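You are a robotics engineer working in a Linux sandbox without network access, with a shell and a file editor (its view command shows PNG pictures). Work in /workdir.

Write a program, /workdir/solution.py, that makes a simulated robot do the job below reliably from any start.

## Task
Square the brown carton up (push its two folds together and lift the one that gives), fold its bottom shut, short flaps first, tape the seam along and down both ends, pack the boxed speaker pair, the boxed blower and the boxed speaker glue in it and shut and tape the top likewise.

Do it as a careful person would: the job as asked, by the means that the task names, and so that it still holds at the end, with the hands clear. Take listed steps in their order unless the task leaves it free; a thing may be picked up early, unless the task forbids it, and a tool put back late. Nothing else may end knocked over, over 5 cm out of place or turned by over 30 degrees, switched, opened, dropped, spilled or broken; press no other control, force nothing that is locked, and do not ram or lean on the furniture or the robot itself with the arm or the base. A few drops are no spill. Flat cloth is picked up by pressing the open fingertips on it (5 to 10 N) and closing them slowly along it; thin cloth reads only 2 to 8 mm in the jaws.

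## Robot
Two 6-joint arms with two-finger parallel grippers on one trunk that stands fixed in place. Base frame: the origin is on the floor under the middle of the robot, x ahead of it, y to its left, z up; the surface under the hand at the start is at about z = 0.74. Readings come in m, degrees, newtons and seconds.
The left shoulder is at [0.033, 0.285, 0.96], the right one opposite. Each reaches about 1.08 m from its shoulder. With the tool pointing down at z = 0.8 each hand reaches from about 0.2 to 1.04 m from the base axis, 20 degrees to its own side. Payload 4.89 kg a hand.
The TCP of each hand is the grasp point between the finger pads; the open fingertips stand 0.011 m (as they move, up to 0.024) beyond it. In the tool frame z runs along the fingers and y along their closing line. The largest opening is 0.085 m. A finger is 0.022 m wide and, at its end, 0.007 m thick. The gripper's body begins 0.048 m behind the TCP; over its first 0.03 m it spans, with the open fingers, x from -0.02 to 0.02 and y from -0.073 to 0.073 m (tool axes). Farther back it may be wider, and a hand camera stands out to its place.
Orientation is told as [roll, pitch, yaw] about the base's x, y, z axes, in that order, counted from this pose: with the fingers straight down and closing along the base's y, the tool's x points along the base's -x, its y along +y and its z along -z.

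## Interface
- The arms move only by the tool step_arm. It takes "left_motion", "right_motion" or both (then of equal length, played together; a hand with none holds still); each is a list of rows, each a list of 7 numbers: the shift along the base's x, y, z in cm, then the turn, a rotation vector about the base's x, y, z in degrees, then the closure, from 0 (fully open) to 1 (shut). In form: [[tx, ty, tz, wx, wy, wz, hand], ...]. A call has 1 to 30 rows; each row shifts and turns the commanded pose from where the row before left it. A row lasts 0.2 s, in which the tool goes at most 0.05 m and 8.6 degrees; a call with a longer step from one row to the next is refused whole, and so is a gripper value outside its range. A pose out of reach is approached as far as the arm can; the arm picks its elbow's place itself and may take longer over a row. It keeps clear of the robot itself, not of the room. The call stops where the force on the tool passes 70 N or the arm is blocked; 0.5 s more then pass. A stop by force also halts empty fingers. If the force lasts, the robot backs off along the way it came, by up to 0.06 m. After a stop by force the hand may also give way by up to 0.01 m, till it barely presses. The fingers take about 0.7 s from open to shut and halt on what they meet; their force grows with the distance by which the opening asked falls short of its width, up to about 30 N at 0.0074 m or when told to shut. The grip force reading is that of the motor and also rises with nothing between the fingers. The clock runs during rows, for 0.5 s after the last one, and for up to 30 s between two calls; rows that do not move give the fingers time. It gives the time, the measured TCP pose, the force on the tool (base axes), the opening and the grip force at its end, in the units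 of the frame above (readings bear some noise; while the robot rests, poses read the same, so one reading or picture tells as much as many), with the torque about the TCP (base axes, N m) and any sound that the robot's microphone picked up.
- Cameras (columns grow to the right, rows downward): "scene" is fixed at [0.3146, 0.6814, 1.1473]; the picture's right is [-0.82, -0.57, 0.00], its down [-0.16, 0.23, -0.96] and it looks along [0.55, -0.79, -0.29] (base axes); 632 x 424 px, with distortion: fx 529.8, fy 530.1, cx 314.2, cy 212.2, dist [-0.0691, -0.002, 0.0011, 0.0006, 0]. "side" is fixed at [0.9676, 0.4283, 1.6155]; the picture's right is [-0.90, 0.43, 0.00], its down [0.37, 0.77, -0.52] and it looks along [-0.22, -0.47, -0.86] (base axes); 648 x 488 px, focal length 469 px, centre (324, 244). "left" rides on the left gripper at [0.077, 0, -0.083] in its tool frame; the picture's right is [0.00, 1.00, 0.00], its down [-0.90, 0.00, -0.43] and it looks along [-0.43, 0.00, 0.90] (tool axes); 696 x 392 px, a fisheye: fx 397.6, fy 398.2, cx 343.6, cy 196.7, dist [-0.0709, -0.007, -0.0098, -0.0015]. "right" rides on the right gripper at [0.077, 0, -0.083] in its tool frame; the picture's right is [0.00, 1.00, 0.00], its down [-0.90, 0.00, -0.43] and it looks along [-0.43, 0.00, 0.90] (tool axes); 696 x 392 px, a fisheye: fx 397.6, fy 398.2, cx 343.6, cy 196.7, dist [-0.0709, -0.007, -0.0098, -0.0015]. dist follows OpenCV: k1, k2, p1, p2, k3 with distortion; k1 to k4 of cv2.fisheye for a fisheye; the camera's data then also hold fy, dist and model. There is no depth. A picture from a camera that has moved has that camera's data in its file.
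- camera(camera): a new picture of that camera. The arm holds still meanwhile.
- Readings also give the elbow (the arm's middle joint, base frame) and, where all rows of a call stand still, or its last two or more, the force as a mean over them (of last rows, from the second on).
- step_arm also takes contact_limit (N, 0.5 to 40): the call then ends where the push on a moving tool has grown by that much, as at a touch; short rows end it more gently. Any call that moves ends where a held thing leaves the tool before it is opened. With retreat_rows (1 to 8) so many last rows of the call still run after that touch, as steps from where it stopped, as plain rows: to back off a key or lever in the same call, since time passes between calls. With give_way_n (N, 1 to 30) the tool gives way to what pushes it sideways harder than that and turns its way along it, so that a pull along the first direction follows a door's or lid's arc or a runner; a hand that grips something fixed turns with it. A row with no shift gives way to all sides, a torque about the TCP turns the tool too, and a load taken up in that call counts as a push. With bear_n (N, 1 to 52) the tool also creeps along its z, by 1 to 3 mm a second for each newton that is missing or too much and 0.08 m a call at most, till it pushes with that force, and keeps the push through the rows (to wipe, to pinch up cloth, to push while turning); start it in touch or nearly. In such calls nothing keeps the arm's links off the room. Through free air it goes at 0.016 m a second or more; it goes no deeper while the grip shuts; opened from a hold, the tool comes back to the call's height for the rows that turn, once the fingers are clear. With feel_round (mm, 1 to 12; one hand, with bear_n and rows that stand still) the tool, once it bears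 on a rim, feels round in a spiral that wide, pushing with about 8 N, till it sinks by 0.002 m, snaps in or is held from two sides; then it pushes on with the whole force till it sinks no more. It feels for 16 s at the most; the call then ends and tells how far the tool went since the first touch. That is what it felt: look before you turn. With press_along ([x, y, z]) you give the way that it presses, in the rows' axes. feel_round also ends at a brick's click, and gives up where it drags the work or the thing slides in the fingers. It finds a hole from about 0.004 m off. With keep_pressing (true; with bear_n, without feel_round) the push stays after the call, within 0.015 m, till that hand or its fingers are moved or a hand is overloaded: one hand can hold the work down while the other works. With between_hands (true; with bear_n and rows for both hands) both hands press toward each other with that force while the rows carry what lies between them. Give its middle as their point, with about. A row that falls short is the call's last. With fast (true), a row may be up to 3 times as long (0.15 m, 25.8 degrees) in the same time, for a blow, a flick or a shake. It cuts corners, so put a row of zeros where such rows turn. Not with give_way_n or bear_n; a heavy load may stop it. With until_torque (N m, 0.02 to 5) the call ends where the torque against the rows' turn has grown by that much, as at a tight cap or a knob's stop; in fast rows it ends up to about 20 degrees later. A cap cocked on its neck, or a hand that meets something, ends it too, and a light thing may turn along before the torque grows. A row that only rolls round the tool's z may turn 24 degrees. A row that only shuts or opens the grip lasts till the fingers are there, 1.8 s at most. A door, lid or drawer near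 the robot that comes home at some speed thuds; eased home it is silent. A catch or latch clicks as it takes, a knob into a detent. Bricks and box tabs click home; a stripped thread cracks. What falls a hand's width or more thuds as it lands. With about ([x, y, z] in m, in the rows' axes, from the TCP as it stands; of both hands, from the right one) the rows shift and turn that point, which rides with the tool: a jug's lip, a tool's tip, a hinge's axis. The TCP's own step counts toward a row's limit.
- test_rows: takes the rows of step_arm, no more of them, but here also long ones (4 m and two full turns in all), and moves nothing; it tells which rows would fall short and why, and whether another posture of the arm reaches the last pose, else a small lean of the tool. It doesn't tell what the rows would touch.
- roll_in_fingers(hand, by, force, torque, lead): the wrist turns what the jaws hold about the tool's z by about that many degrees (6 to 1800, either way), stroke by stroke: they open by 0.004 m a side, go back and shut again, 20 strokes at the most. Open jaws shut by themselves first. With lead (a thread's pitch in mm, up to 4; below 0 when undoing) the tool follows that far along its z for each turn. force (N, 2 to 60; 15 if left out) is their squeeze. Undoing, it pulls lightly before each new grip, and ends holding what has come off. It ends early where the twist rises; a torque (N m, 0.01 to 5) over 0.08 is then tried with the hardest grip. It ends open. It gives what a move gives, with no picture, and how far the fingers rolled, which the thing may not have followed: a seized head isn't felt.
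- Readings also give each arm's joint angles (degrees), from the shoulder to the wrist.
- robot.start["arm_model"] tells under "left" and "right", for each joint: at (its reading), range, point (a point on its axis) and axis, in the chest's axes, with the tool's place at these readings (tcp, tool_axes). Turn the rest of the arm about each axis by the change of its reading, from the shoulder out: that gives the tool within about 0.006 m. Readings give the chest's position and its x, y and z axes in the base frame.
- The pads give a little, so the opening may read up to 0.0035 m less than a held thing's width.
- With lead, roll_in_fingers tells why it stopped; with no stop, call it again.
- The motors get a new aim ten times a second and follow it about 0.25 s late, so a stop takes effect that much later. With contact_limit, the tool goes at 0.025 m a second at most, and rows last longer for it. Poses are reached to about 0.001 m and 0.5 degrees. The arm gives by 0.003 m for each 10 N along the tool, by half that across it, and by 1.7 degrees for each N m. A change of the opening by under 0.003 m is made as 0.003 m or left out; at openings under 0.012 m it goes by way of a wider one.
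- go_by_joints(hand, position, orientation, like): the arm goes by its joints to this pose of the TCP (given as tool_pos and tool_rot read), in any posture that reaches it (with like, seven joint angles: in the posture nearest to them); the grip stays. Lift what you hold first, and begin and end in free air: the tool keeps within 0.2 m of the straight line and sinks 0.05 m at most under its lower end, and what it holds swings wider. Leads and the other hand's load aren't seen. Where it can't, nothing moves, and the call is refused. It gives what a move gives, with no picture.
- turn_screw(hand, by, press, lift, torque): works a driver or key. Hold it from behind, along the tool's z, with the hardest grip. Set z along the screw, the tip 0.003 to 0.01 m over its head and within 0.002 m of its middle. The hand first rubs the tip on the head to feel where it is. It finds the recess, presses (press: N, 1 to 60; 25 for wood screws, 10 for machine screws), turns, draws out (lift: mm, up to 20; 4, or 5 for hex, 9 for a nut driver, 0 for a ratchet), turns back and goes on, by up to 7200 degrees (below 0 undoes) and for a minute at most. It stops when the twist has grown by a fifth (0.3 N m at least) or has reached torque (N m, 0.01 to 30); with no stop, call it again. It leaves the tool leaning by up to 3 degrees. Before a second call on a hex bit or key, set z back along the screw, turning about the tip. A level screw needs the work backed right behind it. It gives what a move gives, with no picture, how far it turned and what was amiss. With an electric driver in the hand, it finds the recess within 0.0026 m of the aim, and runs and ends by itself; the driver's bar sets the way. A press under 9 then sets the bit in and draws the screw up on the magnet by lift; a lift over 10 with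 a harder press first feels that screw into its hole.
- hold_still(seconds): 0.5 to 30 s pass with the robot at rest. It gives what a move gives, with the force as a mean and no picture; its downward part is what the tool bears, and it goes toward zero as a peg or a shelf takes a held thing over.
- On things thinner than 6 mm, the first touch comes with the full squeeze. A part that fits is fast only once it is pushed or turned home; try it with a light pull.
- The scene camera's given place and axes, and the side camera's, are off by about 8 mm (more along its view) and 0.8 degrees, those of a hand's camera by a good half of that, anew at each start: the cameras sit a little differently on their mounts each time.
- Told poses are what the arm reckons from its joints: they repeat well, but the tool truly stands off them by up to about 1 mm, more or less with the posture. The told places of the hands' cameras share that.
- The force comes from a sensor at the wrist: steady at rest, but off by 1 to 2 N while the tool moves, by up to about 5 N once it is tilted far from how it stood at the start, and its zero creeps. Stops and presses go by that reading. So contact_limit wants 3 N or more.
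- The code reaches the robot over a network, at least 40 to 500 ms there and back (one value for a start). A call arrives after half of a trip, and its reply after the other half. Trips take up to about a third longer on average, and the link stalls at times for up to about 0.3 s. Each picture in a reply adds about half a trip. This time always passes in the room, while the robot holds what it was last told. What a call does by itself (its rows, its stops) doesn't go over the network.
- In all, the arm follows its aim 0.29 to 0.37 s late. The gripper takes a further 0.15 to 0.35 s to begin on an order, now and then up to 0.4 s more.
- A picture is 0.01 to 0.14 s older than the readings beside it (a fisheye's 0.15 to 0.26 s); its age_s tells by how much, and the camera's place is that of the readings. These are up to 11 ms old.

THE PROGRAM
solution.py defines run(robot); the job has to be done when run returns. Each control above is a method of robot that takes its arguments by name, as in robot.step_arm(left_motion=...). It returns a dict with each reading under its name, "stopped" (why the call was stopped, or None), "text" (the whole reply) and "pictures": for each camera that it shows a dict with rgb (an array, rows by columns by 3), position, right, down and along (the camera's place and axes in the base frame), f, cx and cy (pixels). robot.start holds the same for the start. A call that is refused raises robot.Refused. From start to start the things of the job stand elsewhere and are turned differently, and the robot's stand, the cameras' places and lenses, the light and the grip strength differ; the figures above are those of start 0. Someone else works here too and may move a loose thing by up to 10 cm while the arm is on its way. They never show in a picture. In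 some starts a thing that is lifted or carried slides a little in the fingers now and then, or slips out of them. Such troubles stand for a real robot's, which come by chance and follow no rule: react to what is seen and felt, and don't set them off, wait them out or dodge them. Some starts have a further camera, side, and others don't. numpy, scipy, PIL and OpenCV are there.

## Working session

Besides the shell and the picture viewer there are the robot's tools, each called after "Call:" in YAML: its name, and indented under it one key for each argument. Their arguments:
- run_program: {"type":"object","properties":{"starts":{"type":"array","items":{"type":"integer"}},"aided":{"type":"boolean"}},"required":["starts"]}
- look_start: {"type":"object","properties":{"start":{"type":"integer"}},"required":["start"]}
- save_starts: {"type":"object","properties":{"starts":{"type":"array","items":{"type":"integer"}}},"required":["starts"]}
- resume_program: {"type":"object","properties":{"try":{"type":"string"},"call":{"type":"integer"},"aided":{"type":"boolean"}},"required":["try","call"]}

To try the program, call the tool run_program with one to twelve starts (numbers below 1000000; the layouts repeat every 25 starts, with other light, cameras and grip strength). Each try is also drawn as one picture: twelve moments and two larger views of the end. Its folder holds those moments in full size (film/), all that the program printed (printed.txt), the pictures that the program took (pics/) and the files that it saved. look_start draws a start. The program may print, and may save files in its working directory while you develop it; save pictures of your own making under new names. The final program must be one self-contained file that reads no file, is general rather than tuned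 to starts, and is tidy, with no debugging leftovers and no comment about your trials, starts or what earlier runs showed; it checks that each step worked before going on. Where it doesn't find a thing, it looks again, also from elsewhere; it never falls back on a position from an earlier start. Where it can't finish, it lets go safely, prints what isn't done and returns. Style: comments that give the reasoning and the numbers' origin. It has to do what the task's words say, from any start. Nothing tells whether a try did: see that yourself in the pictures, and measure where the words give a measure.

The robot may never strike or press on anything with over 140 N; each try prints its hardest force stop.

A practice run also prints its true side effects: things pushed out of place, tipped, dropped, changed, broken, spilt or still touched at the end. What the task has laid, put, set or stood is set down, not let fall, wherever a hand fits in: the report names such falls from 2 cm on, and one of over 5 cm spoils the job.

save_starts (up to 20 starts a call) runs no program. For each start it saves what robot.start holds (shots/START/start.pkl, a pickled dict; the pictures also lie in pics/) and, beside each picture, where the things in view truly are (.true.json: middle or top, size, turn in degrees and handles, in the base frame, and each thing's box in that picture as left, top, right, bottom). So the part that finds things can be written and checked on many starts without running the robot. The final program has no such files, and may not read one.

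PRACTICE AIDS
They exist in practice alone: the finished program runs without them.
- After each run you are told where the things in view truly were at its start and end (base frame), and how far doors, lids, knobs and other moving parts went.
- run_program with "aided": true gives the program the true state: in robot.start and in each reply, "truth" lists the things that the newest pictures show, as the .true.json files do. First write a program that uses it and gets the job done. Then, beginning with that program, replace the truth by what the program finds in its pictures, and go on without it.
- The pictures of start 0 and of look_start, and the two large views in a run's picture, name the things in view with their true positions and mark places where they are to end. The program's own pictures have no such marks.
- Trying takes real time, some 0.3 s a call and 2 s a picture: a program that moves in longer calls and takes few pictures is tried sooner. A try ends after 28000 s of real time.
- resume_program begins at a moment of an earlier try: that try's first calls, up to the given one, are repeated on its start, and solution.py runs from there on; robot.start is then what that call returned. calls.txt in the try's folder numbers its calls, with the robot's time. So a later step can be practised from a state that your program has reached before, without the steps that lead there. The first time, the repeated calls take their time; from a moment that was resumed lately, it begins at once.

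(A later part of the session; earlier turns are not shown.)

```bash
cd /workdir; cat src/c_things.py src/d_see.py
```

```text
# ---------------------------------------------------------------------------------------------
# The things of the job, by their catalogue measures
# ---------------------------------------------------------------------------------------------

BOARD = 0.003                  # thickness of the card
LENGTH, WIDTH = 0.22, 0.15     # the carton's inside
HEIGHT = 0.102                 # from hinge to hinge of a long wall
FLAP = 0.076
TUCK = 0.004                   # the short flaps hinge this much lower, to lie under the long ones
END, FLANK = (LENGTH + BOARD) / 2, (WIDTH + BOARD) / 2  # from the middle to the flaps' hinges

# Boxes in the order of packing: length, width, height.
BOXES = {'speaker pair': vec(0.15, 0.052, 0.03),
         'blower': vec(0.078, 0.056, 0.03),
         'speaker glue': vec(0.05, 0.05, 0.036)}

# The tape gun lies on its side. In its frame x runs to the nose and z along the roll's axis.
GUN_HEIGHT = 0.029             # of that frame over the table
HANDLE, HANDLE_SIZE = vec(-0.0885, -0.0175, 0), vec(0.13, 0.022, 0.034)
ROLL, ROLL_RADIUS, TAPE_WIDTH = vec(0.035, 0.008, 0), 0.054, 0.048
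ROLLER, ROLLER_RADIUS = vec(0.1415, -0.0505, 0), 0.012


class Place(namedtuple('Place', 'x y heading')):
    """Where something stands on the table."""

    @property
    def Q(self):
        return rot(Z, self.heading)

    def at(self, x, y, z):
        """A point given in the thing's own axes, with z counted from the table."""
        return vec(self.x, self.y, TABLE) + self.Q @ vec(x, y, z)

    def toward(self, other, share):
        return Place(*blend(vec(*self), vec(*other), share))


class Carton(namedtuple('Carton', 'stance place corner flaps', defaults=(90.0, (0.0,) * 4))):
    """The carton as it is now.

    stance: 'lying' on a long wall, 'upended' on its open top flaps, or 'upright' on its bottom.
    place:  lying, the middle of its left fold, with x along the tube and away from the robot;
            standing, its middle, with x along the seam and away from the robot.
    corner: the angle between the walls, about 2 when flat and 90 when square.
    flaps:  how far those on top are folded in: right, far, left, near.
    """

    @property
    def Q(self):
        return self.place.Q

    @property
    def rim(self):
        """The height of the long flaps' hinges over the table, when it stands."""
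        return HEIGHT + (FLAP - 0.001 if self.stance == 'upended' else BOARD / 2)

    def at(self, x, y, z):
        """A point in the standing carton's axes, with z counted from its rim."""
        return self.place.at(x, y, self.rim + z)


RIGHT, FAR, LEFT, NEAR = range(4)


# ---------------------------------------------------------------------------------------------
# Seeing. A thing is a set of convex solids of one colour, and its outline is fitted to pictures.
# ---------------------------------------------------------------------------------------------

# A hand camera's place in the tool frame, and its right, down and along axes there.
CAMERA_AT = vec(0.077, 0, -0.083)
CAMERA_AXES = Rotation.from_matrix(np.column_stack([Y, (-0.903, 0, -0.43), (-0.43, 0, 0.903)])).as_matrix()

# Colours are told by tint: log(red / blue) and log(red / green), less the table's. Shade and the
# camera's colour cast drop out of that. Tape has the card's hue, only stronger.
TINTS = {'card': vec(0.33, 0.15), 'tape': vec(0.8, 0.36), 'handle': vec(1.1, 1.1),
         'speaker pair': vec(-0.79, -0.34), 'blower': vec(1.0, 0.48), 'speaker glue': vec(-0.27, -0.52)}

CUBE = np.array(list(itertools.product((0, 1), repeat=3)), float)


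def block(corner, *edges):
    """The vertices of the block that three edges span from a corner."""
    return corner + CUBE @ np.array(edges)


def upright_block(middle, size):
    return block(middle - size / 2, *np.diag(size))


def placed(place, solids):
    origin, Q = place.at(0, 0, 0), place.Q
    return [origin + solid @ Q.T for solid in solids]


def carton_solids(carton):
    """Four walls and eight flaps. The walls hinge on their inner faces, the flaps at mid-thickness."""
    along, across = LENGTH / 2 * X, WIDTH / 2 * vec(cos(carton.corner), sin(carton.corner), 0)
    corners = [-along - across, along - across, along + across, across - along]
    below = 90 if carton.stance == 'upright' else 0
    solids = []
    for k, (a, b) in enumerate(zip(corners, corners[1:] + corners[:1])):
        run = unit(b - a)
        out, half = vec(run[1], -run[0], 0), HEIGHT / 2 - (TUCK if k in (FAR, NEAR) else 0)
        solids.append(block(a - half * Z, b - a, BOARD * out, 2 * half * Z))
        for up, angle in ((Z, carton.flaps[k]), (-Z, below)):
            face = BOARD * (out * cos(angle) + up * sin(angle))
            hinge = a + 0.002 * run + BOARD / 2 * out + half * up
            solids.append(block(hinge - face / 2, b - a - 0.004 * run, face,
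                                FLAP * (up * cos(angle) - out * sin(angle))))
    if carton.stance == 'lying':
        return placed(carton.place, [(solid - corners[0]) @ np.array([-Y, Z, -X]) + BOARD * Z for solid in solids])
    return placed(carton.place, [solid + (carton.rim - HEIGHT / 2) * Z for solid in solids])


def box_solids(name, place, floor=0.0):
    return placed(place, [upright_block((floor + BOXES[name][2] / 2) * Z, BOXES[name])])


GUN_SOLIDS = [upright_block(HANDLE, HANDLE_SIZE),
              np.array([ROLL + vec(ROLL_RADIUS * cos(a), ROLL_RADIUS * sin(a), z)
                        for a in range(0, 360, 15) for z in (-TAPE_WIDTH / 2, TAPE_WIDTH / 2)])]


def gun_solids(place):
    return placed(place, [solid + GUN_HEIGHT * Z for solid in GUN_SOLIDS])


def inner_points(solids):
    """Points spread through solids, most of them just inside their edges."""
    points = np.vstack([blend((solid[:, None] + solid).reshape(-1, 3) / 2, solid.mean(0), 0.08)
                        for solid in (s[::1 if len(s) == 8 else 5] for s in solids)])
    cell = np.ptp(points, axis=0).max() / 12
    return points[np.unique((points / cell).round(), axis=0, return_index=True)[1]]


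class Camera:
    """What is learnt about a hand camera: the table's tint in it, and how it truly sits on its mount."""

    def __init__(self):
        self.table_tint = np.zeros(2)
        self.fault = np.zeros(6)  # shift (m) and turn (degrees), in its own axes


class Picture:
    def __init__(self, data, camera):
        self.camera = camera
        self.origin = vec(*data['position'])
        self.axes = Rotation.from_matrix(np.column_stack([data[k] for k in ('right', 'down', 'along')])).as_matrix()
        self.focal, self.centre, self.dist = vec(data['f'], data['fy']), vec(data['cx'], data['cy']), data['dist']
        light = np.log(cv2.GaussianBlur(data['rgb'].astype(np.float32), (0, 0), 0.8) + 4)
        self.brightness = light[..., 1]
        self.raw_tint = light[..., :1] - light[..., :0:-1]
        self.raw_tint[self.hidden()] = np.nan
        self.likenesses = {}

    def hidden(self):
        """Where the hand's own open fingers are, and the lens's dark corners."""
        rows, columns = np.indices(self.brightness.shape)
        mask = (np.hypot(columns - self.centre[0], rows - self.centre[1]) > 0.94 * self.focal[0]).astype(np.uint8)
        for side in (1, -1):
            for corner, size in (((-0.013, 0.039, -0.04), (0.026, 0.024, 0.055)),
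                                 ((-0.02, 0.025, -0.06), (0.04, 0.053, 0.04))):
                seen = (block(vec(*corner), *np.diag(size)) * vec(1, side, 1) - CAMERA_AT) @ CAMERA_AXES
                cv2.fillConvexPoly(mask, cv2.convexHull(self.project(seen).round().astype(np.int32)), 1)
        return mask > 0

    def project(self, seen):
        """Pixels of points given in the camera's axes, by OpenCV's fisheye model."""
        radius = np.hypot(seen[..., 0], seen[..., 1]) + 1e-12
        angle = np.arctan2(radius, seen[..., 2])
        bent = angle * np.polyval([*self.dist[::-1], 1], np.minimum(angle ** 2, 1.6))
        return seen[..., :2] * (bent / radius)[..., None] * self.focal + self.centre

    def pixels(self, points, fault=None):
        fault = self.camera.fault if fault is None else fault
        return self.project(((points - self.origin) @ self.axes - fault[:3]) @ rotation(fault[3:]))

    def likeness(self, colours):
        """For each pixel, from -1 to 1, whether it has one of the colours; not a number if hidden."""
        if colours not in self.likenesses:
            tint, maps = self.raw_tint - self.camera.table_tint, []
            for colour in colours:
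                pure = TINTS[colour] / (TINTS[colour] @ TINTS[colour])
                strength, off_hue = tint @ pure, np.abs(tint @ vec(-pure[1], pure[0]))
                maps.append(np.clip(np.minimum(4 * (strength - 0.55), 10 * (0.15 + 0.15 * strength - off_hue)), -1, 1))
            self.likenesses[colours] = np.max(maps, axis=0).astype(np.float32)
        return self.likenesses[colours]

    @staticmethod
    def sample(image, pixels):
        """An image's values at a table of pixels."""
        return cv2.remap(image, pixels.astype(np.float32), None, cv2.INTER_LINEAR, borderValue=(np.nan,) * 3)

    def outline(self, solids):
        """The solids' contours: the mask that they cover, and points along them about 5 pixels apart.

        A point is given as two vertices and the share of the way between them.
        """
        vertices = np.vstack(solids)
        rays, pixels = vertices - self.origin, self.pixels(vertices)
        ahead = unit(rays.mean(0))
        right = unit(np.cross(self.axes[:, 1], ahead))
        flat = rays @ np.column_stack([right, np.cross(ahead, right)]) / np.maximum(rays @ ahead, 0.01)[:, None]
        cover, contours, first = np.zeros(self.brightness.shape, np.float32), [], 0
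        for solid in solids:
            hull = first + cv2.convexHull(flat[first:first + len(solid)].astype(np.float32), returnPoints=False)[:, 0]
            following = np.roll(hull, -1)
            counts = 1 + (norm(pixels[following] - pixels[hull]) / 5).astype(int)
            shares = np.concatenate([np.arange(count) / count for count in counts])
            contours.append((hull.repeat(counts), following.repeat(counts), shares[:, None]))
            polygon = self.pixels(points_of(vertices, contours[-1]))
            cv2.fillPoly(cover, [(8 * polygon).round().astype(np.int32)], 1, shift=3)
            first += len(solid)
        return cover, [np.concatenate(part) for part in zip(*contours)]

    def find_edges(self, solids, colours, reach):
        """Seek the edge of the colours up to reach pixels to either side of the solids' silhouette.

        Gives the silhouette's points that are in view, their outward normals, and how far out the
        edge lies from each (not a number where there is none).
        """
        vertices, (cover, (i, j, share)) = np.vstack(solids), self.outline(solids)
        pixels = self.pixels(points_of(vertices, (i, j, share)))
        normals = (self.pixels(points_of(vertices, (i, j, share + 0.01))) - pixels)[:, ::-1] * (1, -1)
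        normals /= norm(normals)[:, None] + 1e-12

        def across(image, offsets):
            return self.sample(image, pixels[:, None] + normals[:, None] * np.reshape(offsets, (-1, 1)))

        offsets = np.arange(-reach, reach + 0.1, 0.5)
        likeness = self.likeness(colours)
        step = across(likeness, offsets - 2.5) - across(likeness, offsets + 2.5)
        sharpness = norm(across(self.raw_tint, offsets - 1) - across(self.raw_tint, offsets + 1))
        merit = np.nan_to_num((step > 1) * sharpness) * np.exp(-(offsets / reach) ** 2 / 2)
        found = np.where(merit.max(1) > 0, offsets[merit.argmax(1)], np.nan)
        free = (across(cover, (-3, 2.5, 5)).round() == (1, 0, 0)).all(1) & np.isfinite(step[:, len(offsets) // 2])
        return (i[free], j[free], share[free]), normals[free], found[free]


def points_of(vertices, contour):
    i, j, share = contour
    return blend(vertices[i], vertices[j], share)


def overlap(pictures, solids, colours):
    """How many more pixels of the colours than of others the solids cover."""
    return sum(np.nansum(picture.outline(solids)[0] * picture.likeness(colours)) for picture in pictures)


def fill(pictures, points, colours):
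    """For each row of points, how well they fall on the colours in the pictures (at best 1)."""
    return np.mean([np.nan_to_num(picture.sample(picture.likeness(colours), picture.pixels(points))).mean(1)
                    for picture in pictures], axis=0)


def search(pictures, points, colours, spots, headings):
    """Places for a thing, best first and well apart. points: inside it, when it is at the origin."""
    spots = np.column_stack([spots, np.zeros(len(spots))])
    middle, scores = points.mean(0), []
    for heading in headings:
        turned = points @ rot(Z, heading).T
        likely = fill(pictures, spots[:, None] + turned[::max(1, len(points) // 6)], colours)
        for spot in np.argsort(-likely)[:60].reshape(1, -1):
            scores += zip(fill(pictures, spots[spot, None] + turned, colours), spots[spot], [heading] * len(spot))
    chosen = []
    for score, spot, heading in sorted(scores, key=lambda entry: -entry[0]):
        centre = spot + rot(Z, heading) @ middle
        if all(norm(centre - other) > 0.05 for other in chosen):
            chosen.append(centre)
            yield Place(spot[0], spot[1], heading)


Fit = namedtuple('Fit', 'values match points')  # match: the share of the points in view that lie on an edge


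def fit(pictures, solids_of, values, spreads, colours, cameras=()):
    """Adjust values until the silhouette of solids_of(values) lies on the edges in the pictures.

    spreads tell how far off each value may be. The faults of the given cameras are adjusted along
    with them. So is one common swell of the outline, as blur moves an edge toward its darker side.
    """
    count = len(values)
    expected = np.concatenate([values, np.zeros(6 * len(cameras) + 1)])
    spreads = np.concatenate([spreads, ([0.004] * 3 + [0.45] * 3) * len(cameras), [0.5]])
    guess = np.concatenate([values, *[camera.fault for camera in cameras], [0]])
    for reach in (16, 12, 8, 6, 4, 3, 3):
        solids = solids_of(guess[:count])
        vertices = np.vstack(solids)
        nudged = [np.vstack(solids_of(guess[:count] + nudge)) for nudge in 0.01 * np.diag(spreads[:count])]
        slopes, misses = [], []
        for picture in pictures:
            contour, normals, found = picture.find_edges(solids, colours, reach)
            points = points_of(vertices, contour)
            pixels = picture.pixels(points)
            moved = [picture.pixels(points_of(other, contour)) for other in nudged]
            for camera in cameras:
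                moved += [picture.pixels(points, camera.fault + nudge) if camera is picture.camera else pixels
                          for nudge in 0.01 * np.diag(spreads[count:count + 6])]
            moved.append(pixels + 0.01 * spreads[-1] * normals)
            slopes.append(100 * ((np.array(moved) - pixels) * normals).sum(-1).T)
            misses.append(found - guess[-1])
        slopes, misses = np.vstack(slopes), np.nan_to_num(np.concatenate(misses), nan=99)
        change = np.zeros(len(guess))
        for _ in range(4):
            # Tukey's weights. Neighbouring points err alike, so each counts for a quarter.
            weights = np.maximum(0, 1 - ((misses - slopes @ change) / reach) ** 2) ** 2 / 4
            change = np.linalg.solve(slopes.T * weights @ slopes + np.eye(len(guess)),
                                     slopes.T @ (weights * misses) + (expected - guess) / spreads)
        guess = guess + change * spreads
        for camera, fault in zip(cameras, guess[count:-1].reshape(-1, 6)):
            camera.fault = fault
    on_edge = np.abs(misses - slopes @ change) < 2
    return Fit(guess[:count], on_edge.sum() / max(1, len(on_edge)), int(on_edge.sum()))
```

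```bash
cd /workdir; cat src/f_fold.py src/g_tools.py
```

```text
# ---------------------------------------------------------------------------------------------
# Handling the carton
# ---------------------------------------------------------------------------------------------

def fold_finger(place, hand, y, z, lean=0):
    """A shut hand beside the lying carton, with the edge of its tips at y and its camera outward."""
    s = SIDE[hand]
    return tips(place.at(0, y, z), place.Q @ rot(X, -s * lean) @ rot(Z, -90 * s) @ DOWN, 0.0, -0.011)


def open_up(arms, place, goal):
    """Push the flat carton's folds together, bring it to goal, and lift the right fold."""
    flat = LENGTH + WIDTH

    def fingers(place, gap, z=0.001):
        return {'left': fold_finger(place, 'left', gap, z), 'right': fold_finger(place, 'right', -flat - gap, z)}

    arms.both(fingers(place, 0.009, 0.12), fingers(place, 0.009, 0.05))
    zero = arms.force('left') - arms.force('right')
    arms.both(fingers(place, 0.009), step=0.005, contact_limit=6)
    if max(arms.aim[hand].p[2] - fingers(place, 0)[hand].p[2] for hand in HANDS) > 0.003:
        raise Trouble('a finger came down on something beside the folds')
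    arms.both(fingers(place, 0.002), step=0.003)
    gap = arms.squeeze(lambda gap: fingers(place, gap), 0.002, place.Q @ Y, 12, zero)
    arms.both(*[fingers(place.toward(goal, k), gap, 0.002) for k in np.linspace(0, 1, 9)],
              fingers(goal, gap), step=0.012, turn=3)
    # Friction at the fingertip has to raise the fold, so the push must be firm.
    arms.squeeze(lambda gap: fingers(goal, gap), gap, goal.Q @ Y, 42, zero, least=-0.016)
    arms.shift('right', 0.02 * Z, step=0.002)

    def under_fold(angle):
        """The right finger against the rising fold, 6 mm above its tip and 2 mm into it."""
        return fold_finger(goal, 'right', -LENGTH - WIDTH * cos(angle) - BOARD * sin(angle) + 0.002,
                           BOARD + WIDTH * sin(angle) - BOARD * cos(angle) - 0.006)

    arms.move(fold_finger(goal, 'left', -0.002, 0.001)._replace(rows=4), under_fold(18)._replace(rows=4))
    arms.move(right=[under_fold(angle) for angle in range(25, 61, 7)], step=0.01)
    arms.move(left=fold_finger(goal, 'left', -0.005, 0.014, 35), step=0.01, turn=4)
    # Card springs back by about half, so 100 degrees leave it standing at about 50.
    arms.move(right=[under_fold(angle) for angle in (*range(65, 101, 5), *range(90, 39, -10))], step=0.01)
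    arms.move(Pose(arms.aim['left'].p + goal.Q @ vec(0, 0.04, 0.06)),
              Pose(arms.aim['right'].p + goal.Q @ vec(0, -0.06, 0.08)), step=0.02)


def overbend(arms, carton, furthest):
    """Push the lying carton past square, so that it springs back to square.

    The right hand takes the upper right edge between its tips, which also keeps the carton down.
    """
    place, width = carton.place, 0.03

    def cradle(angle, depth=0.0):
        R = rot(X, min(50, 90 - angle / 2)) @ DOWN
        downward, normal = -R[:, 1], vec(0, -sin(angle), -cos(angle))
        # One tip lies on the top wall; slide it along until the other lies on the side wall.
        along = (BOARD - width * (downward @ normal) - BOARD * normal[2]) / normal[1]
        upper = vec(0, -LENGTH - WIDTH * cos(angle) + along, 2 * BOARD + WIDTH * sin(angle))
        return tips(place.at(*(upper + downward * width / 2 + R[:, 2] * depth)), place.Q @ R, width)

    now = carton.corner
    stop = fold_finger(place, 'left', 0.002 - 0.01 / math.tan(math.radians(now)), 0.016, 35)
    arms.move([fold_finger(place, 'left', 0.06, 0.14, 35), fold_finger(place, 'left', 0.02, 0.04, 35), stop],
              [raised(cradle(now, -0.09), 0.05), cradle(now, -0.07), cradle(now, -0.02)], step=0.025)
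    arms.move(right=cradle(now), step=0.005)
    arms.move(right=[cradle(angle) for angle in np.linspace(now, 95, 8)] + [cradle(102, 0.002)], step=0.01)
    arms.shift('left', place.Q @ vec(0, 0.13, 0.1), step=0.02)
    arms.move(right=[cradle(angle, 0.002) for angle in np.linspace(102, furthest, 5)], step=0.006)
    arms.move(right=[cradle(angle, 0.001) for angle in np.linspace(furthest, 90, 6)]
              + [cradle(85, -0.003), cradle(80, -0.003), cradle(75, -0.05)], step=0.01)


def quarter_turn(arms, start, start_height, goal, goal_height, half, clear):
    """Take the carton between both hands and tip it a quarter turn away from the robot.

    Its middle goes from start to goal by way of the height clear; half is half its width. Each
    hand touches with both tips, 60 mm apart, which keeps it from swinging.
    """
    def hands(place, z, share, gap):
        poses = {}
        for (hand, s), pitch in zip(SIDE.items(), (65, 55)):
            R = place.Q @ rot(Y, 90 * share - pitch) @ rot(X, -40 * s) @ rot(Z, -90 * s) @ DOWN
            poses[hand] = tips(place.at(0, s * (half + gap), z), R, 0.06, -0.011)
        return poses

    arms.both(hands(start, start_height + 0.12, 0, 0.06), hands(start, start_height, 0, 0.025))
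    zero = arms.force('left') - arms.force('right')
    arms.both(hands(start, start_height, 0, 0.001), step=0.005)
    # 9 N carry its 1 N with much to spare and do not bend the walls.
    gap = arms.squeeze(lambda gap: hands(start, start_height, 0, gap), 0.001, start.Q @ Y, 9, zero)
    arms.both(hands(start, clear, 0, gap), step=0.02)
    arms.both(*[hands(start.toward(goal, k), clear, k, gap) for k in np.linspace(0, 1, 16)])
    arms.both(hands(goal, goal_height + 0.01, 1, gap), step=0.015)
    arms.both(hands(goal, goal_height - 0.002, 1, gap), step=0.004)
    arms.both(hands(goal, goal_height - 0.002, 1, 0.012), step=0.005)
    arms.both(hands(goal, goal_height + 0.03, 0.8, 0.035), hands(goal, goal_height + 0.12, 0.3, 0.07))


def swivel(arms, carton, goal):
    """Pinch both raised short flaps and set the carton down at goal. This keeps it square."""
    def hands(share, z, width, rows=1):
        now = carton._replace(place=carton.place.toward(goal, share))
        poses = {}
        for hand, s in SIDE.items():
            R = now.Q @ rot(X, 0 if s > 0 else 15) @ rot(Z, 90) @ DOWN
            poses[hand] = tips(now.at(-s * END, 0, z), R, 0.03)._replace(width=width, rows=rows)
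        return poses

    arms.both(hands(0, 0.115, 0.04), hands(0, 0.095, 0.04))
    if arms.both(hands(0, 0.04, 0.04), step=0.005, contact_limit=6):
        raise Trouble('a finger came down on a flap')
    arms.both(hands(0, 0.04, 0.0, 6))
    if not all(0.0005 < arms.opening(hand) < 0.008 for hand in HANDS):
        raise Trouble('a short flap is not between the fingers')
    arms.both(*[hands(k, 0.044, 0.0) for k in np.linspace(0, 1, 15)], hands(1, 0.04, 0.0))
    arms.both(hands(1, 0.04, 0.03, 4), hands(1, 0.105, 0.03), step=0.02)


def bend_short_flaps(arms, carton):
    """Fold both short flaps in at once, so that the pushes cancel and the light carton stays put."""
    def hands(angle, gap=0.0, up=0.0):
        poses = {}
        for hand, s in SIDE.items():
            # Leaning apart keeps the wrists clear of each other.
            ahead = -10 if s > 0 else 10 * min(1, angle / 60)
            R = carton.Q @ rot(X, -15 * s) @ rot(Y, ahead) @ rot(Z, 90 * s) @ DOWN
            off = BOARD / 2 + gap + 0.007 * cos(angle) + 0.004 * sin(angle)
            x, z = END - 0.052 * sin(angle) + off * cos(angle), 0.052 * cos(angle) + off * sin(angle)
            poses[hand] = tips(carton.at(-s * x, -s * 0.009, z - TUCK + up), R, 0.0)
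        return poses

    arms.both(hands(0, 0.015, 0.06))
    if arms.both(hands(0, 0.015), step=0.005, contact_limit=6):
        raise Trouble('a finger came down on a flap')
    arms.both(*[hands(angle) for angle in range(0, 101, 10)], step=0.008)
    arms.both(hands(90), hands(75), hands(60), hands(45), hands(45, up=0.07), step=0.015)


def crease_near_flap(arms, carton):
    """Pinch the near flap flat against its wall. Only from that far does it spring back to level."""
    R = carton.Q @ rot(Z, 90) @ DOWN

    def astride(width, z, outside=0.005, rows=1):
        return tips(carton.at(-END - BOARD / 2 - outside + width / 2, 0, z), R, width)._replace(rows=rows)

    arms.move(left=[astride(0.048, 0.11), astride(0.048, 0.06)])
    if arms.move(left=astride(0.048, -0.032), step=0.005, contact_limit=12):
        raise Trouble('a finger came down on the rim')
    arms.move(left=[astride(0.03, -0.032, 0, 4), astride(0.01, -0.032, 0, 8)])
    arms.move(left=astride(0.058, -0.032, rows=5))
    arms.move(left=astride(0.058, 0.1), step=0.02)


def fold_long_flaps(arms, carton):
    """Hold the far flap down and fold the long flaps over it, the left one first.

    The hand that is not folding presses on the carton, which would otherwise slide away.
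    """
    Q = carton.Q

    def on_far_flap(z, width=0.036):
        """One tip on the far rim and the other, a little lower, on the flap."""
        return tips(carton.at(END - 0.023, -0.022, z - TUCK), Q @ rot(X, 5) @ rot(Y, -3) @ rot(Z, 90) @ DOWN, width)

    def on_long_flap(hand, angle, gap=0.0, up=0.0):
        s = SIDE[hand]
        R = Q @ rot(Y, -20 if s > 0 else 0) @ rot(X, -s * (30 if s > 0 else 35)) @ DOWN
        off = BOARD / 2 + gap + 0.006 * cos(angle) + 0.004 * sin(angle)
        y, z = FLANK - 0.056 * sin(angle) + off * cos(angle), 0.056 * cos(angle) + off * sin(angle)
        return tips(carton.at(0.04, s * y, z + up), R, 0.0)

    def fold(hand):
        arms.one(hand, on_long_flap(hand, 0, 0.03, 0.06), on_long_flap(hand, 0, 0.012), step=0.025)
        zero = arms.force(hand)
        if arms.one(hand, *[on_long_flap(hand, angle) for angle in range(0, 86, 5)], step=0.005, contact_limit=12):
            raise Trouble(f'the {hand} flap is caught on a short flap')
        return zero

    arms.move(right=[on_far_flap(0.11), on_far_flap(0.07)])
    zero = arms.force('right')
    arms.move(right=on_far_flap(0.004), step=0.008)
    arms.press('right', -Z, 18, zero)
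    arms.press('left', -Z, 15, fold('left'))
    arms.move(right=[on_far_flap(0.01, 0.04), on_far_flap(0.11, 0.04)], step=0.015)
    arms.press('right', -Z, 10, fold('right'))
    arms.both(*[{hand: on_long_flap(hand, angle, up=up) for hand in HANDS}
                for angle, up in ((80, 0), (65, 0), (50, 0), (35, 0), (35, 0.06))], step=0.012)


# ---------------------------------------------------------------------------------------------
# Handling the boxes
# ---------------------------------------------------------------------------------------------

def slide(arms, hand, top, offsets, force=7):
    """Press a fingertip on top of a thing and draw it over the table.

    The tip holds better (friction about 0.5) than the table (0.3), and the hand can lean far
    out, so this also fetches what cannot be gripped from above.
    """
    heading = bearing(outward(hand, top))
    for lean in range(15, 61, 5):
        # Leaning far, the camera goes on the upper side to stay clear of the table.
        spin = 0 if lean <= 30 else 160 * SIDE[hand]
        R = rot(Z, heading) @ rot(Y, -lean) @ DOWN @ rot(Z, spin)
        pose = tips(top, R, 0.0, 0.011 * cos(spin))
        if span(hand, raised(pose, 0.03)) < STRETCH - 0.005:
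            break
    arms.one(hand, raised(pose, 0.15), raised(pose, 0.025))
    if not arms.one(hand, raised(pose, -0.007), step=0.004, contact_limit=4):
        arms.one(hand, raised(pose, 0.12))
        raise Trouble('the thing to slide is not under the finger')
    for offset in offsets:
        arms.shift(hand, offset, step=0.012, bear_n=force, press_along=[0, 0, -1])
    arms.shift(hand, 0.02 * Z, step=0.01)
    arms.shift(hand, 0.12 * Z)


# How each box is packed: the place of its middle along the carton, what it lies on (height over
# the table), how far from its middle it is gripped, and how far the hand leans back. The open
# hand only fits on the carton's centre line, so the small boxes go on the long one; all keep to
# the far part, where the near flap does not sweep when it is creased. Offsets and leans keep the
# camera off the near flap and the hand's back off the far one.
Berth = namedtuple('Berth', 'x floor offset lean')
BERTHS = {'speaker pair': Berth(0.019, 0.007, 0.0, 0),
          'blower': Berth(0.004, 0.037, 0.012, 0),
          'speaker glue': Berth(0.074, 0.037, 0.0, 15)}


def box_grip(name, place, floor=0.0, width=None):
    """The left hand's pose on a box at place, with its tips 9 mm over the box's underside."""
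    berth, size = BERTHS[name], BOXES[name]
    pose = tips(place.at(berth.offset, 0, floor + 0.009 + 0.011 * sin(berth.lean)),
                place.Q @ rot(Y, -berth.lean) @ DOWN, size[1])
    return pose._replace(width=width)


def pick_box(arms, name, place):
    width = BOXES[name][1]
    grip = box_grip(name, place, width=width + 0.018)
    arms.move(left=[raised(grip, 0.15), raised(grip, 0.04)])
    touched = arms.move(left=grip, step=0.005, contact_limit=5)
    if not touched:
        arms.set_opening('left', 0.0)
    if touched or abs(arms.opening('left') - width + 0.001) > 0.004:
        arms.set_opening('left', grip.width)
        arms.move(left=raised(grip, 0.15))
        raise Trouble(f'the {name} is not between the fingers')
    arms.holding.add('left')
    arms.shift('left', 0.05 * Z, step=0.02)


def stow_box(arms, name, carton):
    """Carry the held box over the raised flaps and set it down in its berth."""
    berth = BERTHS[name]
    grip = box_grip(name, Place(*carton.at(berth.x, 0, 0)[:2], carton.place.heading), berth.floor)
    over = raised(grip, carton.rim + FLAP + 0.018 - berth.floor)
    here = arms.aim['left']
    arms.move(left=[Pose(vec(*here.p[:2], over.p[2])), over])
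    arms.move(left=raised(grip, -0.012), step=0.005, contact_limit=4)
    short = arms.aim['left'].p[2] - grip.p[2]
    if short > 0.012:
        arms.move(left=over, step=0.02)
        raise Trouble(f'the {name} met something {short:.3f} m over its berth')
    arms.holding.discard('left')
    arms.set_opening('left', BOXES[name][1] + 0.01)
    arms.shift('left', 0.03 * Z, step=0.01)
    arms.move(left=raised(over, 0.01), step=0.025)


# ---------------------------------------------------------------------------------------------
# Handling the tape gun. A grip is the right hand's pose in the gun's frame.
# ---------------------------------------------------------------------------------------------

def hand_on_gun(grip, roller, axes):
    """The hand's pose that has the gun's roller at a point and the gun's frame along axes."""
    return Pose(roller + axes @ (grip.p - ROLLER), axes @ grip.R)


def gun_axes(Q, tilt):
    """The gun nose down with its roller across the seam; tilt swings the nose away from the robot."""
    return Q @ rot(Y, -tilt) @ np.column_stack([-Z, X, -Y])


def take_gun(arms, place):
    """Lift the gun by the front of its handle. Gives the grip that it should settle in.

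    Its weight turns it nose down between the pads until the handle's end rests against the palm.
    """
    for lean in range(0, 36, 5):
        grip = Pose(place.at(-0.043 - 0.0003 * lean, HANDLE[1], GUN_HEIGHT + 0.00005 * lean),
                    place.Q @ rot(Y, -lean) @ DOWN, 0.048)
        if span('right', raised(grip, 0.05)) < STRETCH - 0.005:
            break
    back = -grip.R[:, 2]
    arms.move(right=[grip._replace(p=grip.p + 0.15 * back - 0.01 * place.Q @ X), grip._replace(p=grip.p + 0.05 * back)])
    touched = arms.move(right=grip, step=0.005, contact_limit=6)
    if not touched:
        arms.set_opening('right', 0.0)
    if touched or not 0.017 < arms.opening('right') < 0.027:
        arms.set_opening('right', grip.width)
        arms.shift('right', 0.15 * back)
        raise Trouble("the gun's handle is not between the fingers")
    arms.holding.add('right')
    arms.shift('right', 0.03 * Z, step=0.005)
    arms.shift('right', 0.17 * Z, step=0.02)
    return Pose(vec(-0.0555, HANDLE[1], -0.006), rot(Y, -35) @ DOWN)


def return_gun(arms, grip, place):
    level = hand_on_gun(grip, place.at(*(ROLLER + GUN_HEIGHT * Z)), place.Q)
    arms.move(right=[raised(level, 0.17), raised(level, 0.03)], step=0.03)
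    arms.move(right=raised(level, -0.008), step=0.004, contact_limit=6)
    arms.holding.discard('right')
    arms.set_opening('right', 0.048)
    arms.shift('right', -0.08 * level.R[:, 2], step=0.02)
    arms.shift('right', 0.1 * Z)


def tape_seam(arms, carton, grip):
    """Roll tape up the far end, along the seam and down the near end, and cut it there.

    The left hand holds the flaps shut and the carton still: first across the seam at the near
    end, then, once the tape holds the flaps, beside the roller's way. Tape only sticks under
    about 4 N, and the gun turns in the fingers from about 11 N on, so the roller bears with 7.
    """
    Q, bearing_force, tail = carton.Q, 7.0, -0.044

    def across_seam(z):
        return tips(carton.at(-0.055, 0, z), Q @ rot(Y, -25) @ DOWN, 0.08, 0.011)

    def beside_seam(y, z):
        return tips(carton.at(0, y, z), Q @ rot(X, -45) @ rot(Z, 90) @ DOWN, 0.08, -0.011)

    def hold_down(*poses):
        arms.move(left=list(poses[:-1]))
        zero = arms.force('left')
        arms.move(left=poses[-1], step=0.008)
        arms.press('left', -Z, 22, zero)

    def gun_at(x, z, tilt, y=0.0):
        return hand_on_gun(grip, carton.at(x, y, z), gun_axes(Q, tilt))

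    def roll(x, z, tilt, way=None, stiffness=None):
        """Roll to a point, then bear along way. Gives how much further that took the roller."""
        arms.move(right=gun_at(x, z, tilt), step=0.005, turn=4)
        return 0.0 if way is None else arms.press('right', Q @ way, bearing_force, weight, stiffness)

    hold_down(across_seam(0.12), across_seam(0.075), across_seam(0.004))
    arms.move(right=[gun_at(0.15, 0.0, -5, -0.16), gun_at(0.15, -0.03, -5), gun_at(0.145, tail, -5)])
    arms.rest()
    weight, arms.heard = arms.force('right'), ''

    x = END + ROLLER_RADIUS - 0.003
    for z in np.linspace(tail, -0.003, 4):
        x -= roll(x, z, -5, -X, 800)
    # The grip has given by some millimetres, so the way round the edge counts from the wall as felt.
    roll(x, 0.007, -5)
    z = 0.012
    roll(x - 0.006, z, -5)
    for x in (x - 0.018, 0.05, 0.01):
        z -= roll(x, z, -5, -Z, 3000)

    arms.move(left=across_seam(0.012)._replace(width=WIDE), step=0.005)
    arms.shift('left', 0.03 * Z)
    hold_down(Pose(arms.aim['left'].p + Q @ vec(0, 0.16, 0.02)), beside_seam(0.12, 0.05),
              beside_seam(0.055, 0.015), beside_seam(0.055, 0.003))

    # Tilted by 62 degrees the roll clears the rim while the roller goes down the near end.
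    for x, tilt in ((-0.02, 20), (-0.05, 45), (-0.075, 62), (-END + 0.008, 62)):
        z -= roll(x, z, tilt, -Z, 3000)
    x = -END - BOARD / 2 - ROLLER_RADIUS
    roll(x + 0.006, z - 0.001, 62)
    roll(x - 0.001, z - 0.006, 62)
    roll(x - 0.002, -0.004, 62)
    x += 0.002
    for z in np.linspace(-0.008, tail, 4):
        x += roll(x, z, 62, X, 1200)

    # Tilting back brings the blade onto the tape.
    for tilt in (48, 44, 41, 38, 35):
        roll(x - 0.005, z, tilt)
        if 'snap' in arms.heard:
            break
    arms.move(right=gun_at(x - 0.04, z, 45), step=0.01)
    arms.move(left=beside_seam(0.055, 0.015)._replace(width=WIDE), step=0.005)
    arms.move(left=beside_seam(0.17, 0.12))
    arms.move(right=[gun_at(-0.15, 0.05, 45, -0.03), gun_at(0.05, 0.05, 10, -0.22)])
    if 'snap' not in arms.heard:
        raise Trouble('the tape was not cut')
```

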